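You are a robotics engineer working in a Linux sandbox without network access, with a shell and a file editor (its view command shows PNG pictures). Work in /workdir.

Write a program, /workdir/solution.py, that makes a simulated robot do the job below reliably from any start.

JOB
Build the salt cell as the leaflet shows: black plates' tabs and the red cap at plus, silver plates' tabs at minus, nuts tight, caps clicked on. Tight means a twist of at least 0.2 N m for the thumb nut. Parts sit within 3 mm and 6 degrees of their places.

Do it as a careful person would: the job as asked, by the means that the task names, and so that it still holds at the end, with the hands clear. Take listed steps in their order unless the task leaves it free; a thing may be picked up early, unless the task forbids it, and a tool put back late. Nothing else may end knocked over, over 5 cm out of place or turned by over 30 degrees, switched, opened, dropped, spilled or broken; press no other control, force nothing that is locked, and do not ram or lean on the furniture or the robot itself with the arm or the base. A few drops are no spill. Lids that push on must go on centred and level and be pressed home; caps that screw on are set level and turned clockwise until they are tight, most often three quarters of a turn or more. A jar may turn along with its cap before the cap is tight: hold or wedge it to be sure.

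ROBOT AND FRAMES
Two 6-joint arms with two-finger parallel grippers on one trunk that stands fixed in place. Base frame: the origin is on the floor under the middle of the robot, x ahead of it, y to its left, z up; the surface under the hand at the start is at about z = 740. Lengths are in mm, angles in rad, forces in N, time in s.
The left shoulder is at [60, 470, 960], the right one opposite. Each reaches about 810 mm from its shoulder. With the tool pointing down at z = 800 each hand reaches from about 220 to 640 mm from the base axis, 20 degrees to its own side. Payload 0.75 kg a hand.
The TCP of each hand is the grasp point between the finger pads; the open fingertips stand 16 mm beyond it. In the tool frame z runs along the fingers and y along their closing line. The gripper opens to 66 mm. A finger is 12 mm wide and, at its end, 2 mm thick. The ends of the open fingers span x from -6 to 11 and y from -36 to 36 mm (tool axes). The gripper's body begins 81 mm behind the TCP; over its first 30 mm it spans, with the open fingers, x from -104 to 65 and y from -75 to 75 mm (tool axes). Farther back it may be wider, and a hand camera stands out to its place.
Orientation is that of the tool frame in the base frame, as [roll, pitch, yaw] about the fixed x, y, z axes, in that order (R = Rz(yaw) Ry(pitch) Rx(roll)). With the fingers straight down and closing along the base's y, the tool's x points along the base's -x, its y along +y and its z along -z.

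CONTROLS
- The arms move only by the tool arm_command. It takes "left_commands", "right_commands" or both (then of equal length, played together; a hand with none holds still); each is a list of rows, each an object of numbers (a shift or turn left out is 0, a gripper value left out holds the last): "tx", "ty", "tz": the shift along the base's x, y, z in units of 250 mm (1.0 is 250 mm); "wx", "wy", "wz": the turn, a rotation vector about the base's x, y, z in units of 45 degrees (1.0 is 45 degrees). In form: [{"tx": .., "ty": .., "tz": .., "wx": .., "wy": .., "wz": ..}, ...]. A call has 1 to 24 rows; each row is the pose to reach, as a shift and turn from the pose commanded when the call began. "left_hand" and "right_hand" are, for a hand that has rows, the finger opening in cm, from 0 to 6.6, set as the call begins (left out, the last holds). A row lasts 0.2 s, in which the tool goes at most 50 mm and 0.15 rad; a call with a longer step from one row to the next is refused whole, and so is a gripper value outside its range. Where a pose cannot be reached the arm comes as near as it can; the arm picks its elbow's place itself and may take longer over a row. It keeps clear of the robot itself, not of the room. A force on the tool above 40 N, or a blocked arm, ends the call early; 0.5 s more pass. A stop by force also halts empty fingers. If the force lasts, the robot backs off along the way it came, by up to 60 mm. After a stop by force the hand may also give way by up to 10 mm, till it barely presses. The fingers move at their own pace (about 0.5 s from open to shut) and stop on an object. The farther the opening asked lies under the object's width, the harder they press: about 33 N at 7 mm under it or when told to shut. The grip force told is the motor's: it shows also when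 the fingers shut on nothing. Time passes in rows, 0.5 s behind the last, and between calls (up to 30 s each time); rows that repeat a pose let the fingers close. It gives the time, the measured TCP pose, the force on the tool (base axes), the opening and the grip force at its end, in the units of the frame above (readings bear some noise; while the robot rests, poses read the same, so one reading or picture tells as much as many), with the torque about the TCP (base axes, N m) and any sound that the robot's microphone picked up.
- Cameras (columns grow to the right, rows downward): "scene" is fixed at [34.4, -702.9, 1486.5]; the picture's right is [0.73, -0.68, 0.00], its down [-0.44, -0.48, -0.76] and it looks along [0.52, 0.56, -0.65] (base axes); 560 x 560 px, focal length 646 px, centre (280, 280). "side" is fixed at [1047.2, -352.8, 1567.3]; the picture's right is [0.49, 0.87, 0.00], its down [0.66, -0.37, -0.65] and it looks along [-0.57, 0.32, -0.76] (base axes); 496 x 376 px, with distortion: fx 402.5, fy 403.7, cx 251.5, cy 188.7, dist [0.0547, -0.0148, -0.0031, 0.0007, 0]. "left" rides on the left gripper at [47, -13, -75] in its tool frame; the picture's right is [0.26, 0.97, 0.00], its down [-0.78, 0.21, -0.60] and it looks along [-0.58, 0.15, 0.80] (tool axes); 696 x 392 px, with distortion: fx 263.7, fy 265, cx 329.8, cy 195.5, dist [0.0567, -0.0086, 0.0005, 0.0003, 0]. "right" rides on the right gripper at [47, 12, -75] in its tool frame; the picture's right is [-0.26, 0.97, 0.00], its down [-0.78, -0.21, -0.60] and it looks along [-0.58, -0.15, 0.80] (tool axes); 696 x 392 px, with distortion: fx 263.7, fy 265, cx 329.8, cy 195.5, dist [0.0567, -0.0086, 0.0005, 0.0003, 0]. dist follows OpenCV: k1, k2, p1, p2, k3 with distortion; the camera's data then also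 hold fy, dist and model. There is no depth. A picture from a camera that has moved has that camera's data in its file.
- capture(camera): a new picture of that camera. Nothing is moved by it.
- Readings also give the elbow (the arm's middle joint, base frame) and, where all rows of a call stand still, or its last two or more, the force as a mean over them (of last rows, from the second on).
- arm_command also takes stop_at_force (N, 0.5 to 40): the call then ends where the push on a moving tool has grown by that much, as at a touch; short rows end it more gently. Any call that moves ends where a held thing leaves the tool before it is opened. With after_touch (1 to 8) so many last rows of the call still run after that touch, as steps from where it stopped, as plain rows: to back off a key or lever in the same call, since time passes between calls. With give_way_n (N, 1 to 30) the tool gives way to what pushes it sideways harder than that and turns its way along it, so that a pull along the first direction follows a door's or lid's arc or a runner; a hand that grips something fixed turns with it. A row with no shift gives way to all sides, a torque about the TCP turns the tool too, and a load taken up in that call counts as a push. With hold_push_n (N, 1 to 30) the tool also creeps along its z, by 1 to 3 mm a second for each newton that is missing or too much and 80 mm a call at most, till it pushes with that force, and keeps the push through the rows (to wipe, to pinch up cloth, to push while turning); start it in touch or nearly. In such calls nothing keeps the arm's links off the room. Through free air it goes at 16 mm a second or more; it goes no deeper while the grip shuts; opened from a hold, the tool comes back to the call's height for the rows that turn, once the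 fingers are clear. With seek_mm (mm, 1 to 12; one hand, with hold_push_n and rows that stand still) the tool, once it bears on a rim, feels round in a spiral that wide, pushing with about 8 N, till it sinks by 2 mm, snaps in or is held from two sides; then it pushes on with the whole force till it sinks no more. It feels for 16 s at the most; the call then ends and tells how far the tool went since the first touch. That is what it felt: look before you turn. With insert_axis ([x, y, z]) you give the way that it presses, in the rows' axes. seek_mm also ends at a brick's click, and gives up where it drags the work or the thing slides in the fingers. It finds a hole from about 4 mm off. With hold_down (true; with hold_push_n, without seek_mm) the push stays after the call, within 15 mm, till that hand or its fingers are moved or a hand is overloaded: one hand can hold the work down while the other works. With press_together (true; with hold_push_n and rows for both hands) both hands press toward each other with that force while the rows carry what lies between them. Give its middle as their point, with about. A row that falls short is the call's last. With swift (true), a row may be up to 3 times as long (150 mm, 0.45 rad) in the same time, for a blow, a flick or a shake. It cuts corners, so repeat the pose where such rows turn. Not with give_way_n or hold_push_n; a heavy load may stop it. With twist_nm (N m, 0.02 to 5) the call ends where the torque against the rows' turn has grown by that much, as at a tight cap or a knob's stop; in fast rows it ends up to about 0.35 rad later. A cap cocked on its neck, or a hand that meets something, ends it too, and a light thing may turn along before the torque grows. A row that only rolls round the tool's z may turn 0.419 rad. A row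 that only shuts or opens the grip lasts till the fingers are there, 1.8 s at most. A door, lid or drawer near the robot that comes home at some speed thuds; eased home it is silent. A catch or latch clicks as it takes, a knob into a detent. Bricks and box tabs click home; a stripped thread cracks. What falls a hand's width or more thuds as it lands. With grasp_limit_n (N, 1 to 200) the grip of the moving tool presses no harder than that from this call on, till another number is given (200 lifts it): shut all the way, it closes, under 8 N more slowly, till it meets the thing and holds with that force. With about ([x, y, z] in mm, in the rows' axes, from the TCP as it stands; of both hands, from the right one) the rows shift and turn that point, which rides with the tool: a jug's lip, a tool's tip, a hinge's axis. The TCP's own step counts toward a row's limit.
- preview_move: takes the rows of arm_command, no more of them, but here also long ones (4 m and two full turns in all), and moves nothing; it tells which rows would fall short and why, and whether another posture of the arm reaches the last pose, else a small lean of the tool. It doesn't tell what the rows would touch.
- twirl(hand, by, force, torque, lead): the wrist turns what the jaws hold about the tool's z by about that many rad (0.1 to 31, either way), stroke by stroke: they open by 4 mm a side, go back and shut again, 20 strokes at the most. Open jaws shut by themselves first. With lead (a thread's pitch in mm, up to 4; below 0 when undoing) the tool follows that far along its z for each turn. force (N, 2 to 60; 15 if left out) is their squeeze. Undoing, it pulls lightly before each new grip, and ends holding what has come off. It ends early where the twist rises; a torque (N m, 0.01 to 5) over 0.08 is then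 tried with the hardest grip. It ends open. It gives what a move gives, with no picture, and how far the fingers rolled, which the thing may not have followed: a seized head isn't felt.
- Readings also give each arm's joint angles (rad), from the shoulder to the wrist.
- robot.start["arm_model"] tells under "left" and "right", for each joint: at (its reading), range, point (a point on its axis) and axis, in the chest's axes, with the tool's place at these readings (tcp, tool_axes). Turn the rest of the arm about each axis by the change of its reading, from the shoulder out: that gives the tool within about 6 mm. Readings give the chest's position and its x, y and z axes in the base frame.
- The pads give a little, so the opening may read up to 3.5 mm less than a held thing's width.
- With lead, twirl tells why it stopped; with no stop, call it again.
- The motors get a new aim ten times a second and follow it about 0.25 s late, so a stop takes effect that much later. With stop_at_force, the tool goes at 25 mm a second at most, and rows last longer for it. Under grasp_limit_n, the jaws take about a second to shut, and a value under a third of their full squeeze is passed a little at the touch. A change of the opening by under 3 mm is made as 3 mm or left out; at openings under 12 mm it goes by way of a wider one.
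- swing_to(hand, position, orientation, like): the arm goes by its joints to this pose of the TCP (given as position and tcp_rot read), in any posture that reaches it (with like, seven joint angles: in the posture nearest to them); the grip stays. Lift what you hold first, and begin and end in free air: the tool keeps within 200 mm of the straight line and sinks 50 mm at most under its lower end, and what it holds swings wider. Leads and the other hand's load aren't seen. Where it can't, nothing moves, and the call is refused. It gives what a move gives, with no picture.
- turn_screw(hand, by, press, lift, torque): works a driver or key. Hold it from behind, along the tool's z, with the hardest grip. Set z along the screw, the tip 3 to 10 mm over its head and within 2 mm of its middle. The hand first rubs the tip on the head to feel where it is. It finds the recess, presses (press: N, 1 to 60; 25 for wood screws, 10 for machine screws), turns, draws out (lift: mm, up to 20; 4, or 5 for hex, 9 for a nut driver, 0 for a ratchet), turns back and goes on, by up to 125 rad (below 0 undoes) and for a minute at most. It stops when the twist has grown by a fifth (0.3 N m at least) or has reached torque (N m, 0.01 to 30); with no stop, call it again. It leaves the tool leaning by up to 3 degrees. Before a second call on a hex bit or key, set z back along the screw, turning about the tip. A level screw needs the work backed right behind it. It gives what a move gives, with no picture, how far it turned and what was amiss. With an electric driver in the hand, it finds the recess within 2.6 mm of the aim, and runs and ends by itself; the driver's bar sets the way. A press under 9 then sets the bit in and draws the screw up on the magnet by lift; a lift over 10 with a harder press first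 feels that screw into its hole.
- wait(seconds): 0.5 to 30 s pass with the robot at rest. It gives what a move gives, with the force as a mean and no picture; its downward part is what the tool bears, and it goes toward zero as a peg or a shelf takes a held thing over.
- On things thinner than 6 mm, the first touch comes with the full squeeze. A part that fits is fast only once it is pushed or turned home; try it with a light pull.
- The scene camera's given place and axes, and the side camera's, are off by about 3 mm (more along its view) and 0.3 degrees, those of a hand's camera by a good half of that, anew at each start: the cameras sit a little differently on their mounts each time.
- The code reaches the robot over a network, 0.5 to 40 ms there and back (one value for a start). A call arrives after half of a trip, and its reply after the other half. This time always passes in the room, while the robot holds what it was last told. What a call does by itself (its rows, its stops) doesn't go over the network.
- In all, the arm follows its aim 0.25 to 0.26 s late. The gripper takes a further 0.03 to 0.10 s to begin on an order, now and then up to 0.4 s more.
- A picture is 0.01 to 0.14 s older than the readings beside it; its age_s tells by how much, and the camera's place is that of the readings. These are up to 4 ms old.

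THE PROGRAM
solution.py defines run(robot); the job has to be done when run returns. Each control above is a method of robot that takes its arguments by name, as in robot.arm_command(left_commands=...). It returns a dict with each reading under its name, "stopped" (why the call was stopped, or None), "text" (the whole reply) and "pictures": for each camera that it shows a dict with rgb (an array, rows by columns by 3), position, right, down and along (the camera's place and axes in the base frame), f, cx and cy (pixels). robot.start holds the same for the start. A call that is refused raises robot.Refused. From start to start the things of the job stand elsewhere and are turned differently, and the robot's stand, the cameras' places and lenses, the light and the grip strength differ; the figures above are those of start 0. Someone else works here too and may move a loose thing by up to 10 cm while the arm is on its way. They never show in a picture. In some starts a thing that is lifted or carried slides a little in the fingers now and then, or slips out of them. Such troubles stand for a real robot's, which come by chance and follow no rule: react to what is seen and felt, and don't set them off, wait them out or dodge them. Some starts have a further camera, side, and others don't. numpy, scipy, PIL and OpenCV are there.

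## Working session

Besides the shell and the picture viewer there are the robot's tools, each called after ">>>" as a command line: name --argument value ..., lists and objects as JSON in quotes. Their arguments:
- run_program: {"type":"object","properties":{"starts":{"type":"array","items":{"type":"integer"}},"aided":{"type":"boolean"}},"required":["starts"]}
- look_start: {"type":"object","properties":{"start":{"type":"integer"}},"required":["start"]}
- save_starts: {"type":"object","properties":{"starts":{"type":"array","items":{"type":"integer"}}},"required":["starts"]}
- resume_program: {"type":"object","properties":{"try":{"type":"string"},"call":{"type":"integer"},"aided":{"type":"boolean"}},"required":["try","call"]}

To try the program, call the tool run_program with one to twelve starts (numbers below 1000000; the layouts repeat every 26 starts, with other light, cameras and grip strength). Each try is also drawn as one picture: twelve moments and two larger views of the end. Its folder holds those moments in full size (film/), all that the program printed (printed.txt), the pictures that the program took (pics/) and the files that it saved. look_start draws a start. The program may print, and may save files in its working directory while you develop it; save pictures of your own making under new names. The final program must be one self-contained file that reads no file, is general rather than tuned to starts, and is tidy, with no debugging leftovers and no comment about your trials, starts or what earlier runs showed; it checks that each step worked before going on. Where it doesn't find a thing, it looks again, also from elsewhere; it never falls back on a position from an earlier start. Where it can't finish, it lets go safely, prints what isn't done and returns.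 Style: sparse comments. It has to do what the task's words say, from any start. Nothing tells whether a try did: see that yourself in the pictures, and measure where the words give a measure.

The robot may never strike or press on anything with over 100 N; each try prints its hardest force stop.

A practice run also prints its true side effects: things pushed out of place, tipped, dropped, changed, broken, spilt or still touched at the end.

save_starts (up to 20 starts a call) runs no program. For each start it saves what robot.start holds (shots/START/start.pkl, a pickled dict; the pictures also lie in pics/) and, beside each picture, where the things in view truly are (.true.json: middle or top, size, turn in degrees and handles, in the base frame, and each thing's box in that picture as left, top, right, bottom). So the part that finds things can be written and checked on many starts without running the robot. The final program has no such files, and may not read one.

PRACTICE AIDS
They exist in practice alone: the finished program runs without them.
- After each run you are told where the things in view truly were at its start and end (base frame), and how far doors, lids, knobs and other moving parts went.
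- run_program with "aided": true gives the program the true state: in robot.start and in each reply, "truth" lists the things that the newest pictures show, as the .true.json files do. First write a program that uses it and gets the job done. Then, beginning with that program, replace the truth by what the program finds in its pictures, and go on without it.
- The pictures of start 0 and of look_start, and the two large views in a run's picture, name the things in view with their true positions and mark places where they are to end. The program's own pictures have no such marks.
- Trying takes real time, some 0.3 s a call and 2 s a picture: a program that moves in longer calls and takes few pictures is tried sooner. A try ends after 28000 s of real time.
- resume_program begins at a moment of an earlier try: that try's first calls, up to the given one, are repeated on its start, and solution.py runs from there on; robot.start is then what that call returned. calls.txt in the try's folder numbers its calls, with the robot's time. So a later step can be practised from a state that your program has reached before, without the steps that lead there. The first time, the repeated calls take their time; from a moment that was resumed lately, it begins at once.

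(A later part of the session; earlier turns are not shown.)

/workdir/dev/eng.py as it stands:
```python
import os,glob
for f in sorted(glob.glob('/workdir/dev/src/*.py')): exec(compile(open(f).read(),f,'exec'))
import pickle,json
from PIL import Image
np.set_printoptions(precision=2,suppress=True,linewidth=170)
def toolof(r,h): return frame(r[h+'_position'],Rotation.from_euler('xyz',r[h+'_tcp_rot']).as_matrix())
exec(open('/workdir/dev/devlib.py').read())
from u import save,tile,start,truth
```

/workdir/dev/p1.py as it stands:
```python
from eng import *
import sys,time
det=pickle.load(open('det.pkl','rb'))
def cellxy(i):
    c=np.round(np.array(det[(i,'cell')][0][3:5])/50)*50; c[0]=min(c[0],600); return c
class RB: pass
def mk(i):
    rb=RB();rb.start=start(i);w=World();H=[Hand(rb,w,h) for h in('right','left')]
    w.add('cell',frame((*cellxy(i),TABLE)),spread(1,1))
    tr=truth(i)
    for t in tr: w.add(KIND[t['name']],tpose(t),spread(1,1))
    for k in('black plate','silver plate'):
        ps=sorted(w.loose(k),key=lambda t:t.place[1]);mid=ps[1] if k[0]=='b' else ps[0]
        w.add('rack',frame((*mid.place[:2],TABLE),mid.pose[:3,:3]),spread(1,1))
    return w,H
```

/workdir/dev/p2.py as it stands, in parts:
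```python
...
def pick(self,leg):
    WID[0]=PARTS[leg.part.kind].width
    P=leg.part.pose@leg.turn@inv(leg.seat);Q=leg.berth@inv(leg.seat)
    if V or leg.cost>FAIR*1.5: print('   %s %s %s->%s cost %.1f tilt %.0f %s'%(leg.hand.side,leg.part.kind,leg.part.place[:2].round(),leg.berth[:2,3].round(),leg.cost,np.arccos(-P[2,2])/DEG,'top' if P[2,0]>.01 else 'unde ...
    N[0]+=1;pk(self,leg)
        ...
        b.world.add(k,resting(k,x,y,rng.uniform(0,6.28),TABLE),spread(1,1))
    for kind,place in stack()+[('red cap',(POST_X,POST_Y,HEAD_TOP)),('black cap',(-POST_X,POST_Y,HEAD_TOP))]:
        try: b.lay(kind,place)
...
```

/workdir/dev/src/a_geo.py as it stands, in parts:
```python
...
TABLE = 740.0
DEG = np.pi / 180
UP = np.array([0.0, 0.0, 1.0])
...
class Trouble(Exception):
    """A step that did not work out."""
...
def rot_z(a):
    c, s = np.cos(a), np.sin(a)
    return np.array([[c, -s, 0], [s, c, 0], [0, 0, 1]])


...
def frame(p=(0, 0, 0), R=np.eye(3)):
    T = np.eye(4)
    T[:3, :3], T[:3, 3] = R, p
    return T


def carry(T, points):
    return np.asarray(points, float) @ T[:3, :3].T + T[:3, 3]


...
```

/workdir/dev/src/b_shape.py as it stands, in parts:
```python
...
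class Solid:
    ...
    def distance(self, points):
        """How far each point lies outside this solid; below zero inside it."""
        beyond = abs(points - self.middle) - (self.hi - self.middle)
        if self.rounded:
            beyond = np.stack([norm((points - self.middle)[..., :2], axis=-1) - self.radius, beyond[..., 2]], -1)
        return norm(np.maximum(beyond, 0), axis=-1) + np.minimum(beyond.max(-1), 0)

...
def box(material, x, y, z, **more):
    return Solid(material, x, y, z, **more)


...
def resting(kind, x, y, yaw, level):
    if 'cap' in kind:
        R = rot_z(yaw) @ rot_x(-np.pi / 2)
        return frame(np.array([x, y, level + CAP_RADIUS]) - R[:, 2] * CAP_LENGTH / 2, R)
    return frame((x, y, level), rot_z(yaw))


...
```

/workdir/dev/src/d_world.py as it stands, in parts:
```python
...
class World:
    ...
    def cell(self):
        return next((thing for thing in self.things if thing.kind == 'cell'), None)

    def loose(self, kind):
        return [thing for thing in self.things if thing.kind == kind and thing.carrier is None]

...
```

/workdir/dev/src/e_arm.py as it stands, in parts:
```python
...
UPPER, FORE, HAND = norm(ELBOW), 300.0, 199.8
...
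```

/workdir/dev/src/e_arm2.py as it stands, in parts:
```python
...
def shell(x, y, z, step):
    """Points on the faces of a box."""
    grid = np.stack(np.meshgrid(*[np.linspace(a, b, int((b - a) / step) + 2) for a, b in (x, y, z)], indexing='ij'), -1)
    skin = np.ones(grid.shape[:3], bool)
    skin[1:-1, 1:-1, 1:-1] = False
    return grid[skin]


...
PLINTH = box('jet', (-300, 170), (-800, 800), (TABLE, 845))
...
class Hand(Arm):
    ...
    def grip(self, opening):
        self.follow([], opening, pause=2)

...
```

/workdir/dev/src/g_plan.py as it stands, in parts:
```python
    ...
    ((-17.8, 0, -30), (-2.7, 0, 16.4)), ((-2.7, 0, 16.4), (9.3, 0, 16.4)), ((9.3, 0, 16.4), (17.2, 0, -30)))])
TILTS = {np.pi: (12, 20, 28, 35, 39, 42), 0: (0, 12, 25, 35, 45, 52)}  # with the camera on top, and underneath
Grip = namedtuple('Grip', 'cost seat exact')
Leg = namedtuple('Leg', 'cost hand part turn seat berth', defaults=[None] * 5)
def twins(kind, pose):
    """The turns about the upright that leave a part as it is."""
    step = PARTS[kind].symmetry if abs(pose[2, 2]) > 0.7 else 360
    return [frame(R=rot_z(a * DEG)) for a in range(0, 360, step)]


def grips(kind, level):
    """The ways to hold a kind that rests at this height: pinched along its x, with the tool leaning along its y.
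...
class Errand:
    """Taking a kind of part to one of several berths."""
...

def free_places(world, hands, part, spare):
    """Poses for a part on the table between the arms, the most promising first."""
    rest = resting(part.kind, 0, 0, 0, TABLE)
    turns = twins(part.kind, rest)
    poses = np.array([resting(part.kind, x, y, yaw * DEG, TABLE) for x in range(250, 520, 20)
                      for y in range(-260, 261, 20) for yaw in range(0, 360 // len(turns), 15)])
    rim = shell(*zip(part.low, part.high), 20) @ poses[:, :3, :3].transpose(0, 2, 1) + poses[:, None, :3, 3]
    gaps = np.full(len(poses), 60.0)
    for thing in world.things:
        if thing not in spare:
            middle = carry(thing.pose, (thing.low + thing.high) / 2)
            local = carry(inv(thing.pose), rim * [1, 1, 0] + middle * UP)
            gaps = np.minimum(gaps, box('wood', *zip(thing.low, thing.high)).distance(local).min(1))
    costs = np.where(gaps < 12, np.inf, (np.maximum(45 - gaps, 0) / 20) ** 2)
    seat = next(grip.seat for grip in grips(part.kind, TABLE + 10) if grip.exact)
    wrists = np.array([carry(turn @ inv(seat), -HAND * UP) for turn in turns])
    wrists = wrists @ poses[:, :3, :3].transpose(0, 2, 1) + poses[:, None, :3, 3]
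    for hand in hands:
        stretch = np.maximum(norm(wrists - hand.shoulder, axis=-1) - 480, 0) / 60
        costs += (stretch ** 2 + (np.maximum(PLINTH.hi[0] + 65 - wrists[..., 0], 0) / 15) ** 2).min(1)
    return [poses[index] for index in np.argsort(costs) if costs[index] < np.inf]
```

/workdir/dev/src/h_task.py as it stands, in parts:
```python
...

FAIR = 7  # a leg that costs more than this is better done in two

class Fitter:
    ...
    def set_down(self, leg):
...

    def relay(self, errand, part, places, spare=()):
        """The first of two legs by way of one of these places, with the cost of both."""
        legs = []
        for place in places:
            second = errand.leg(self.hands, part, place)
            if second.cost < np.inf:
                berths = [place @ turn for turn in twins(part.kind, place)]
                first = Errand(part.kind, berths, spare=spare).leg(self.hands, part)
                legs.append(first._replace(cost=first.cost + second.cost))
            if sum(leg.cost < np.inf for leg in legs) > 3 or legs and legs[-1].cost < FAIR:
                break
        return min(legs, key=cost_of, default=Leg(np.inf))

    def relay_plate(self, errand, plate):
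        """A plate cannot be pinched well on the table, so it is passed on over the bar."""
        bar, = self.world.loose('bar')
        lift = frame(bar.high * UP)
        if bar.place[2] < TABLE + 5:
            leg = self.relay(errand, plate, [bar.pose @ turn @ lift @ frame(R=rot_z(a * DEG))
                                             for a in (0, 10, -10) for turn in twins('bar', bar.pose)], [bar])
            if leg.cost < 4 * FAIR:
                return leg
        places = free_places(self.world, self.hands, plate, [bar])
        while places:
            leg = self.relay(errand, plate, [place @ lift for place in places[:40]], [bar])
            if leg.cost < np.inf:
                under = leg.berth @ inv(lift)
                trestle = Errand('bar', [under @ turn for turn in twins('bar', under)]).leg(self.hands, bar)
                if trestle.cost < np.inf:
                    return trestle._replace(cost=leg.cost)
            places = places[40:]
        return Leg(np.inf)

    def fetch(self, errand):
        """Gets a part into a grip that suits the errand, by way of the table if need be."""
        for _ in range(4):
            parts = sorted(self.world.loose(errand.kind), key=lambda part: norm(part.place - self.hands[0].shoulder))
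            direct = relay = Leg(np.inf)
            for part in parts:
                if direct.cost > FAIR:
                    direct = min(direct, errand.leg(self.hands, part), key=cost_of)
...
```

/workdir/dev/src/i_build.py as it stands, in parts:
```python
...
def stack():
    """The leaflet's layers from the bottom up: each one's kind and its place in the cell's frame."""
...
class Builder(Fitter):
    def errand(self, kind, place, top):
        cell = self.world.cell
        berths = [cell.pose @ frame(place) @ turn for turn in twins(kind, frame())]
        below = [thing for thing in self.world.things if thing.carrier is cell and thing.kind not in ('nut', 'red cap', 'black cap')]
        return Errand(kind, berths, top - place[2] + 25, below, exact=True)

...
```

View /workdir/v/a.png

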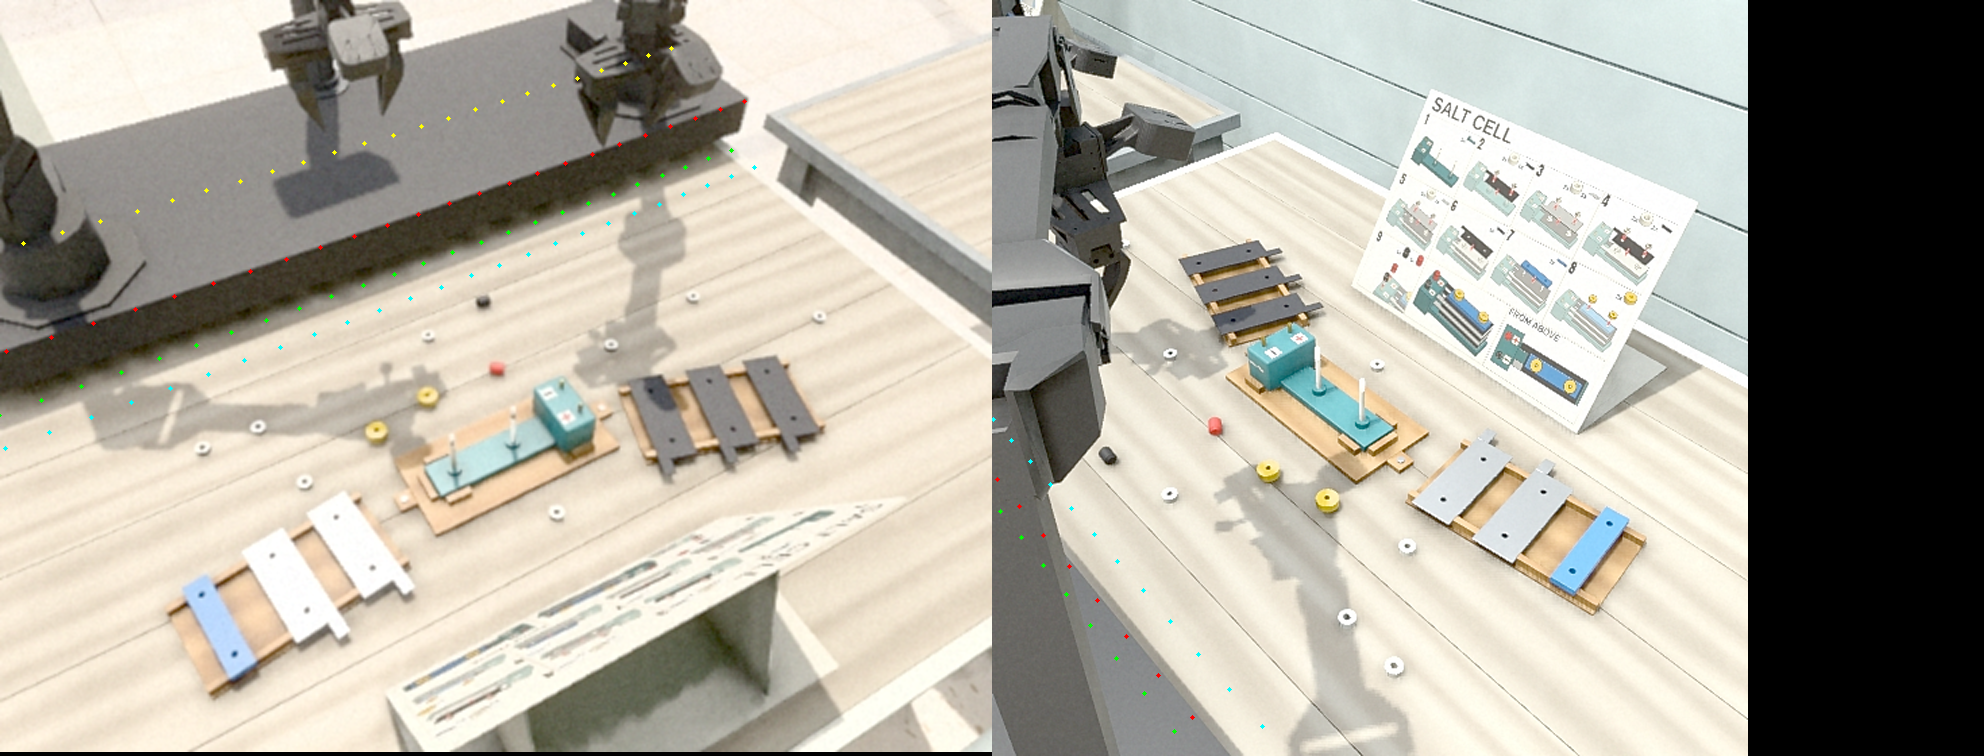

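```bash
cd /workdir/dev; python - <<'E'
p='/workdir/dev/src/g_plan.py';s=open(p).read()
a=s.index("def free_places")
s=s[:a]+'''def clearance(world, points, spare):
    """How far each point lies beside the nearest thing."""
    gaps = np.full(points.shape[:-1], 99.0)
    for thing in world.things:
        if thing not in spare:
            middle = carry(thing.pose, (thing.low + thing.high) / 2)
            local = carry(inv(thing.pose), points * [1, 1, 0] + middle * UP)
            gaps = np.minimum(gaps, box('wood', *zip(thing.low, thing.high)).distance(local))
    return gaps


def free_places(world, hands, part, spare):
    """Some well spread poses for a part on the table within these hands' reach, the most promising first."""
    turns = twins(part.kind, resting(part.kind, 0, 0, 0, TABLE))
    poses = np.array([resting(part.kind, x, y, yaw * DEG, TABLE) for x in range(270, 520, 20)
                      for y in range(-560, 400, 20) for yaw in range(0, 360 // len(turns), 15)])
    seat = next(grip.seat for grip in grips(part.kind, TABLE + 10) if grip.exact)
    wrists = np.array([carry(turn @ inv(seat), -HAND * UP) for turn in turns])
    wrists = wrists @ poses[:, :3, :3].transpose(0, 2, 1) + poses[:, None, :3, 3]
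    costs = norm(poses[:, :3, 3] - part.place, axis=1) / 500
    for hand in hands:
        stretch = np.maximum(abs(norm(wrists - hand.shoulder, axis=-1) - 390) - 100, 0) / 40
        costs += (stretch ** 2 + (np.maximum(PLINTH.hi[0] + 65 - wrists[..., 0], 0) / 15) ** 2).min(1)
    poses, costs = poses[costs < 25], costs[costs < 25]
    rim = shell(*zip(part.low, part.high), 16) @ poses[:, :3, :3].transpose(0, 2, 1) + poses[:, None, :3, 3]
    gaps = clearance(world, rim, spare).min(1)
    costs += np.where(gaps < 10, np.inf, (np.maximum(45 - gaps, 0) / 22) ** 2)
    places = []
    while len(places) < 30 and (costs < np.inf).any():
        places.append(poses[costs.argmin()])
        costs[norm((poses - places[-1])[:, :3, [0, 3]] * [90, 1], axis=(1, 2)) < 38] = np.inf
    return places
'''
open(p,'w').write(s)
p='/workdir/dev/src/h_task.py';s=open(p).read()
a=s.index("    def relay(self")
s=s[:a]+'''    def relay(self, errand, part, places, spare=()):
        """The first of two legs by way of one of these places, with the cost of both."""
        legs = []
        for place in places:
            second = errand.leg(self.hands, part, place)
            if second.cost < np.inf:
                berths = [place @ turn for turn in twins(part.kind, place)]
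                first = Errand(part.kind, berths, spare=spare).leg(self.hands, part)
                legs.append(first._replace(cost=first.cost + second.cost))
            if sum(leg.cost < np.inf for leg in legs) > 5 or legs and legs[-1].cost < FAIR:
                break
        return min(legs, key=cost_of, default=Leg(np.inf))

    def places(self, errand, part, spare):
        hands = {min(self.hands, key=lambda hand: norm(spot - hand.shoulder)) for spot in (part.place, errand.berths[0][:3, 3])}
        return free_places(self.world, self.hands if 'plate' in part.kind else hands, part, spare)

    def relay_plate(self, errand, plate):
        """A plate cannot be pinched well on the table, so it is passed on over the bar."""
        bar, = self.world.loose('bar')
        lift = frame(bar.high * UP)
        best = Leg(np.inf)
        if bar.place[2] < TABLE + 5:
            best = self.relay(errand, plate, [bar.pose @ turn @ lift @ frame(R=rot_z(a * DEG))
                                              for a in (0, 12, -12) for turn in twins('bar', bar.pose)], [bar])
        if best.cost > 2 * FAIR:
            leg = self.relay(errand, plate, [place @ lift for place in self.places(errand, plate, [bar])], [bar])
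            if leg.cost + FAIR < best.cost:
                under = [leg.berth @ inv(lift) @ turn for turn in twins('bar', leg.berth)]
                trestle = Errand('bar', under).leg(self.hands, bar)
                if trestle.cost < np.inf:
                    return trestle._replace(cost=leg.cost + FAIR * (best.cost < np.inf))
        return best

    def fetch(self, errand):
        """Gets a part into a grip that suits the errand, by way of the table if need be."""
        for number in range(5):
            parts = sorted(self.world.loose(errand.kind), key=lambda part: norm(part.place - self.hands[0].shoulder))
            direct = relay = Leg(np.inf)
            for part in parts:
                if direct.cost > FAIR:
                    direct = min(direct, errand.leg(self.hands, part), key=cost_of)
            for part in parts:
                if direct.cost > FAIR and relay.cost > 2 * FAIR:
                    leg = (self.relay_plate(errand, part) if 'plate' in part.kind else
                           self.relay(errand, part, self.places(errand, part, [part])))
                    relay = min(relay, leg, key=cost_of)
            if direct.cost < relay.cost + 2 + 3 * number:
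                self.pick(direct)
                return direct
            if relay.cost == np.inf:
                break
            self.pick(relay)
            self.set_down(relay)
        raise Trouble(f'no way was found to take a {errand.kind}')


def cost_of(leg):
    return leg.cost
'''
s=s.replace("FAIR = 7  # a leg that costs more than this is better done in two","FAIR = 5  # for a leg that costs less than this, no better one is sought")
open(p,'w').write(s)
p='/workdir/dev/src/g_plan.py';s=open(p).read()
s=s.replace("0: (0, 12, 25, 35, 45, 52)}","0: (0, 12, 22, 30, 36, 41, 45, 49)}");open(p,'w').write(s)
p='/workdir/dev/p2.py';s=open(p).read()
s=s.replace("leg.cost>FAIR*1.5","leg.cost>11").replace("    for kind,place in stack()","    for r in b.world.loose('ring'):\n        d=r.place-b.world.cell.place\n        if d[0]>0 and -100<d[1]<140: r.seat=frame((330+r.place[0]-640,-560+d[1]/3,740))\n    for kind,place in stack()")
open(p,'w').write(s)
E
(python p2.py 0 1 2 3 4 5 6 7 8 9 10 11 12 > o0.txt 2>&1 &  python p2.py 13 14 15 16 17 18 19 20 21 22 23 24 25 > o22.txt 2>&1; wait) & sleep 570; cat o0.txt o22.txt | cut -c1-170
```

```text
   0 FAIL black plate no way was found to take a black plate [array([648., 281.]), array([624., 204.]), array([601., 128.])]
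   0 FAIL black plate no way was found to take a black plate [array([648., 281.]), array([624., 204.]), array([601., 128.])]
0 robot s 504 looks 104 picks 24 cpu 12
   1 FAIL black plate no way was found to take a black plate [array([601., 364.]), array([641., 294.]), array([682., 225.])]
   1 FAIL silver plate no way was found to take a silver plate [array([ 620., -220.]), array([ 620., -300.])]
   1 FAIL black plate no way was found to take a black plate [array([601., 364.]), array([641., 294.]), array([682., 225.])]
   1 FAIL silver plate no way was found to take a silver plate [array([ 620., -220.]), array([ 620., -300.])]
   right bar [ 620. -380.]->[330. -60.] cost 22.0 tilt 12 under [ 1.43 -0.06  0.76  0.22] [ 1.33 -0.23  1.07  2.03] t 206
   left black plate [601. 364.]->[330. -60.] cost 21.5 tilt 0 under [ 0.85 -0.    1.25  2.46] [ 0.94  0.    1.2  -0.11] t 229
   right black plate [330. -60.]->[600. -50.] cost 12.2 tilt 42 top [1.65 0.96 0.95 0.94] [0.6  0.73 1.14 1.76] t 253
   right bar [330. -60.]->[600. -50.] cost 11.9 tilt 42 top [1.45 0.82 1.12 0.93] [0.6  0.73 1.15 1.77] t 276
1 robot s 375 looks 82 picks 18 cpu 21
2 robot s 569 looks 114 picks 26 cpu 9
3 robot s 551 looks 114 picks 26 cpu 7
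   4 FAIL black plate no way was found to take a black plate [array([616., 291.]), array([614., 211.]), array([613., 131.])]
   4 FAIL black plate no way was found to take a black plate [array([616., 291.]), array([614., 211.]), array([613., 131.])]
   4 FAIL black plate no way was found to take a black plate [array([616., 291.]), array([614., 211.]), array([613., 131.])]
4 robot s 378 looks 84 picks 18 cpu 13
5 robot s 535 looks 111 picks 25 cpu 7
   6 FAIL black plate no way was found to take a black plate [array([677., 329.]), array([646., 255.]), array([615., 181.])]
   6 FAIL silver plate no way was found to take a silver plate [array([ 531., -261.]), array([ 539., -340.])]
   6 FAIL black plate no way was found to take a black plate [array([677., 329.]), array([646., 255.]), array([615., 181.])]
   6 FAIL silver plate no way was found to take a silver plate [array([ 531., -261.]), array([ 539., -340.])]
   6 FAIL black plate no way was found to take a black plate [array([677., 329.]), array([646., 255.]), array([615., 181.])]
   right bar [ 547. -420.]->[ 510. -540.] cost 13.7 tilt 12 under [ 1.83  0.    0.55 -0.  ] [ 1.89  0.28  0.56 -1.02] t 259
   right bar [ 510. -540.]->[600. -50.] cost 12.0 tilt 42 top [2.14 1.61 0.6  0.65] [0.6  0.73 1.15 1.77] t 275
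6 robot s 409 looks 83 picks 19 cpu 16
   7 FAIL black plate no way was found to take a black plate [array([579., 225.]), array([587., 146.]), array([596.,  66.])]
7 robot s 517 looks 106 picks 24 cpu 9
   8 FAIL black plate no way was found to take a black plate [array([651., 306.]), array([636., 227.]), array([620., 149.])]
   8 FAIL black plate no way was found to take a black plate [array([651., 306.]), array([636., 227.]), array([620., 149.])]
8 robot s 464 looks 95 picks 21 cpu 11
   right bar [ 570. -430.]->[270. -60.] cost 13.8 tilt 12 under [ 1.72 -0.03  0.61  0.12] [ 1.86  0.28  0.59 -1.08] t 0
9 robot s 570 looks 114 picks 26 cpu 10
   10 FAIL black plate no way was found to take a black plate [array([543., 288.]), array([551., 208.]), array([559., 129.])]
   10 FAIL silver plate no way was found to take a silver plate [array([ 569., -302.]), array([ 599., -376.])]
   10 FAIL black plate no way was found to take a black plate [array([543., 288.]), array([551., 208.]), array([559., 129.])]
   10 FAIL silver plate no way was found to take a silver plate [array([ 569., -302.]), array([ 599., -376.])]
   right bar [ 627. -451.]->[350. -40.] cost 18.4 tilt 22 under [ 1.59  0.3   0.53 -0.64] [ 1.34  0.46  1.02 -1.84] t 227
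   left black plate [543. 288.]->[350. -40.] cost 18.2 tilt 0 under [ 1.11 -0.    1.12  2.7 ] [ 1.01  0.    1.16 -0.06] t 248
   right black plate [350. -40.]->[600. -50.] cost 12.3 tilt 42 top [1.5  0.92 0.99 1.03] [0.6  0.73 1.14 1.76] t 272
   right bar [350. -40.]->[600. -50.] cost 11.8 tilt 42 top [1.29 0.8  1.18 1.  ] [0.6  0.73 1.15 1.77] t 297
10 robot s 418 looks 85 picks 19 cpu 19
   11 FAIL black plate no way was found to take a black plate [array([548., 237.]), array([544., 157.]), array([540.,  77.])]
   11 FAIL black plate no way was found to take a black plate [array([548., 237.]), array([544., 157.]), array([540.,  77.])]
   left red cap [476. -51.]->[440. -17.] cost 12.5 tilt 30 under [ 1.02  0.14  0.59 -0.26] [ 0.74  0.55  1.19 -1.55] t 321
11 robot s 398 looks 89 picks 19 cpu 10
   12 FAIL black plate no way was found to take a black plate [array([603., 293.]), array([618., 214.]), array([632., 135.])]
   12 FAIL silver plate no way was found to take a silver plate [array([ 515., -292.]), array([ 520., -372.])]
   12 FAIL black plate no way was found to take a black plate [array([603., 293.]), array([618., 214.]), array([632., 135.])]
   12 FAIL silver plate no way was found to take a silver plate [array([ 515., -292.]), array([ 520., -372.])]
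   12 FAIL black plate no way was found to take a black plate [array([603., 293.]), array([618., 214.]), array([632., 135.])]
   right bar [ 524. -451.]->[ 430. -540.] cost 13.8 tilt 12 top [ 1.11 -0.    1.33 -0.01] [1.75 0.17 0.93 0.61] t 238
   right bar [ 430. -540.]->[600. -50.] cost 11.7 tilt 42 top [1.33 0.39 1.53 0.45] [0.61 0.73 1.15 1.77] t 260
12 robot s 367 looks 77 picks 17 cpu 14
   13 FAIL black plate no way was found to take a black plate [array([588., 352.]), array([588., 272.]), array([589., 192.])]
   right bar [ 475. -471.]->[ 270. -100.] cost 16.6 tilt 28 top [1.08 0.05 1.59 0.09] [2.13 1.06 0.49 1.13] t 109
13 robot s 524 looks 106 picks 24 cpu 11
   right bar [ 621. -482.]->[310. -60.] cost 15.2 tilt 12 under [ 1.47  0.03  0.73 -0.1 ] [ 1.67  0.29  0.76 -1.42] t 0
14 robot s 527 looks 108 picks 24 cpu 9
   15 FAIL black plate no way was found to take a black plate [array([610., 292.]), array([593., 214.]), array([576., 136.])]
   15 FAIL black plate no way was found to take a black plate [array([610., 292.]), array([593., 214.]), array([576., 136.])]
15 robot s 457 looks 98 picks 22 cpu 12
   16 FAIL black plate no way was found to take a black plate [array([581., 323.]), array([595., 244.]), array([609., 166.])]
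   16 FAIL silver plate no way was found to take a silver plate [array([ 570., -270.]), array([ 570., -350.])]
   16 FAIL black plate no way was found to take a black plate [array([581., 323.]), array([595., 244.]), array([609., 166.])]
   16 FAIL silver plate no way was found to take a silver plate [array([ 570., -270.]), array([ 570., -350.])]
   right bar [ 570. -430.]->[ 270. -100.] cost 23.7 tilt 12 under [ 1.72 -0.03  0.61  0.12] [ 2.    0.33  0.54 -1.19] t 238
   left black plate [581. 323.]->[ 270. -100.] cost 23.8 tilt 0 under [ 0.9  -0.    1.23  2.72] [ 0.81 -0.    1.26  0.1 ] t 258
   right black plate [ 270. -100.]->[600. -50.] cost 12.3 tilt 42 top [2.19 1.5  0.66 0.62] [0.6  0.73 1.14 1.76] t 281
   right bar [ 270. -100.]->[600. -50.] cost 12.0 tilt 42 top [2.18 1.51 0.66 0.6 ] [0.6  0.73 1.15 1.77] t 308
16 robot s 464 looks 88 picks 20 cpu 22
   right bar [ 578. -460.]->[310. -80.] cost 19.3 tilt 12 under [ 1.68 -0.08  0.63  0.29] [ 1.74  0.3   0.73 -1.47] t 0
17 robot s 554 looks 111 picks 25 cpu 8
   18 FAIL black plate no way was found to take a black plate [array([634., 341.]), array([615., 263.]), array([597., 185.])]
   18 FAIL black plate no way was found to take a black plate [array([634., 341.]), array([615., 263.]), array([597., 185.])]
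   18 FAIL black plate no way was found to take a black plate [array([634., 341.]), array([615., 263.]), array([597., 185.])]
18 robot s 371 looks 84 picks 18 cpu 12
   19 FAIL black plate no way was found to take a black plate [array([687., 351.]), array([665., 274.]), array([643., 197.])]
   19 FAIL silver plate no way was found to take a silver plate [array([ 647., -253.]), array([ 642., -333.])]
   19 FAIL black plate no way was found to take a black plate [array([687., 351.]), array([665., 274.]), array([643., 197.])]
   19 FAIL silver plate no way was found to take a silver plate [array([ 647., -253.]), array([ 642., -333.])]
   19 FAIL black plate no way was found to take a black plate [array([687., 351.]), array([665., 274.]), array([643., 197.])]
   right bar [ 637. -413.]->[ 510. -460.] cost 13.6 tilt 22 under [ 1.55 -0.16  0.51  0.33] [ 1.58 -0.45  0.99  2.11] t 222
   right bar [ 510. -460.]->[600. -50.] cost 11.9 tilt 42 top [1.49 0.74 1.21 0.8 ] [0.6  0.73 1.15 1.77] t 243
19 robot s 364 looks 77 picks 17 cpu 14
20 robot s 563 looks 114 picks 26 cpu 8
   21 FAIL black plate no way was found to take a black plate [array([589., 255.]), array([587., 175.]), array([585.,  95.])]
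   21 FAIL black plate no way was found to take a black plate [array([589., 255.]), array([587., 175.]), array([585.,  95.])]
21 robot s 517 looks 104 picks 24 cpu 12
   22 FAIL black plate no way was found to take a black plate [array([550., 226.]), array([583., 153.]), array([615.,  80.])]
   22 FAIL black plate no way was found to take a black plate [array([550., 226.]), array([583., 153.]), array([615.,  80.])]
22 robot s 415 looks 92 picks 20 cpu 11
   right bar [ 610. -430.]->[ 270. -180.] cost 14.0 tilt 42 top [ 1.82 -1.43  0.5  -1.09] [2.35 1.44 0.73 0.42] t 0
   left black plate [497. 319.]->[ 270. -180.] cost 14.0 tilt 22 under [ 0.94 -0.12  1.55  2.84] [ 0.85 -0.03  0.84  0.08] t 28
   left black plate [509. 160.]->[ 270. -180.] cost 16.0 tilt 22 under [ 1.59  0.48  0.64 -1.17] [ 0.85 -0.03  0.84  0.08] t 188
   left black plate [503. 240.]->[ 270. -180.] cost 17.2 tilt 22 under [ 1.85  0.54  0.48 -1.14] [ 0.85 -0.03  0.84  0.08] t 392
23 robot s 577 looks 111 picks 25 cpu 17
   24 FAIL black plate no way was found to take a black plate [array([637., 275.]), array([610., 200.]), array([582., 125.])]
   24 FAIL black plate no way was found to take a black plate [array([637., 275.]), array([610., 200.]), array([582., 125.])]
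   24 FAIL black plate no way was found to take a black plate [array([637., 275.]), array([610., 200.]), array([582., 125.])]
24 robot s 421 looks 90 picks 20 cpu 12
   right bar [ 564. -445.]->[370.   0.] cost 16.6 tilt 12 under [ 1.75 -0.08  0.6   0.28] [ 0.95 -0.22  1.2   1.73] t 0
   left ring [696. 147.]->[430.  40.] cost 12.7 tilt 45 under [ 0.82 -0.52  0.44  0.7 ] [ 1.42 -1.1   0.81  1.95] t 396
25 robot s 658 looks 117 picks 27 cpu 10
```

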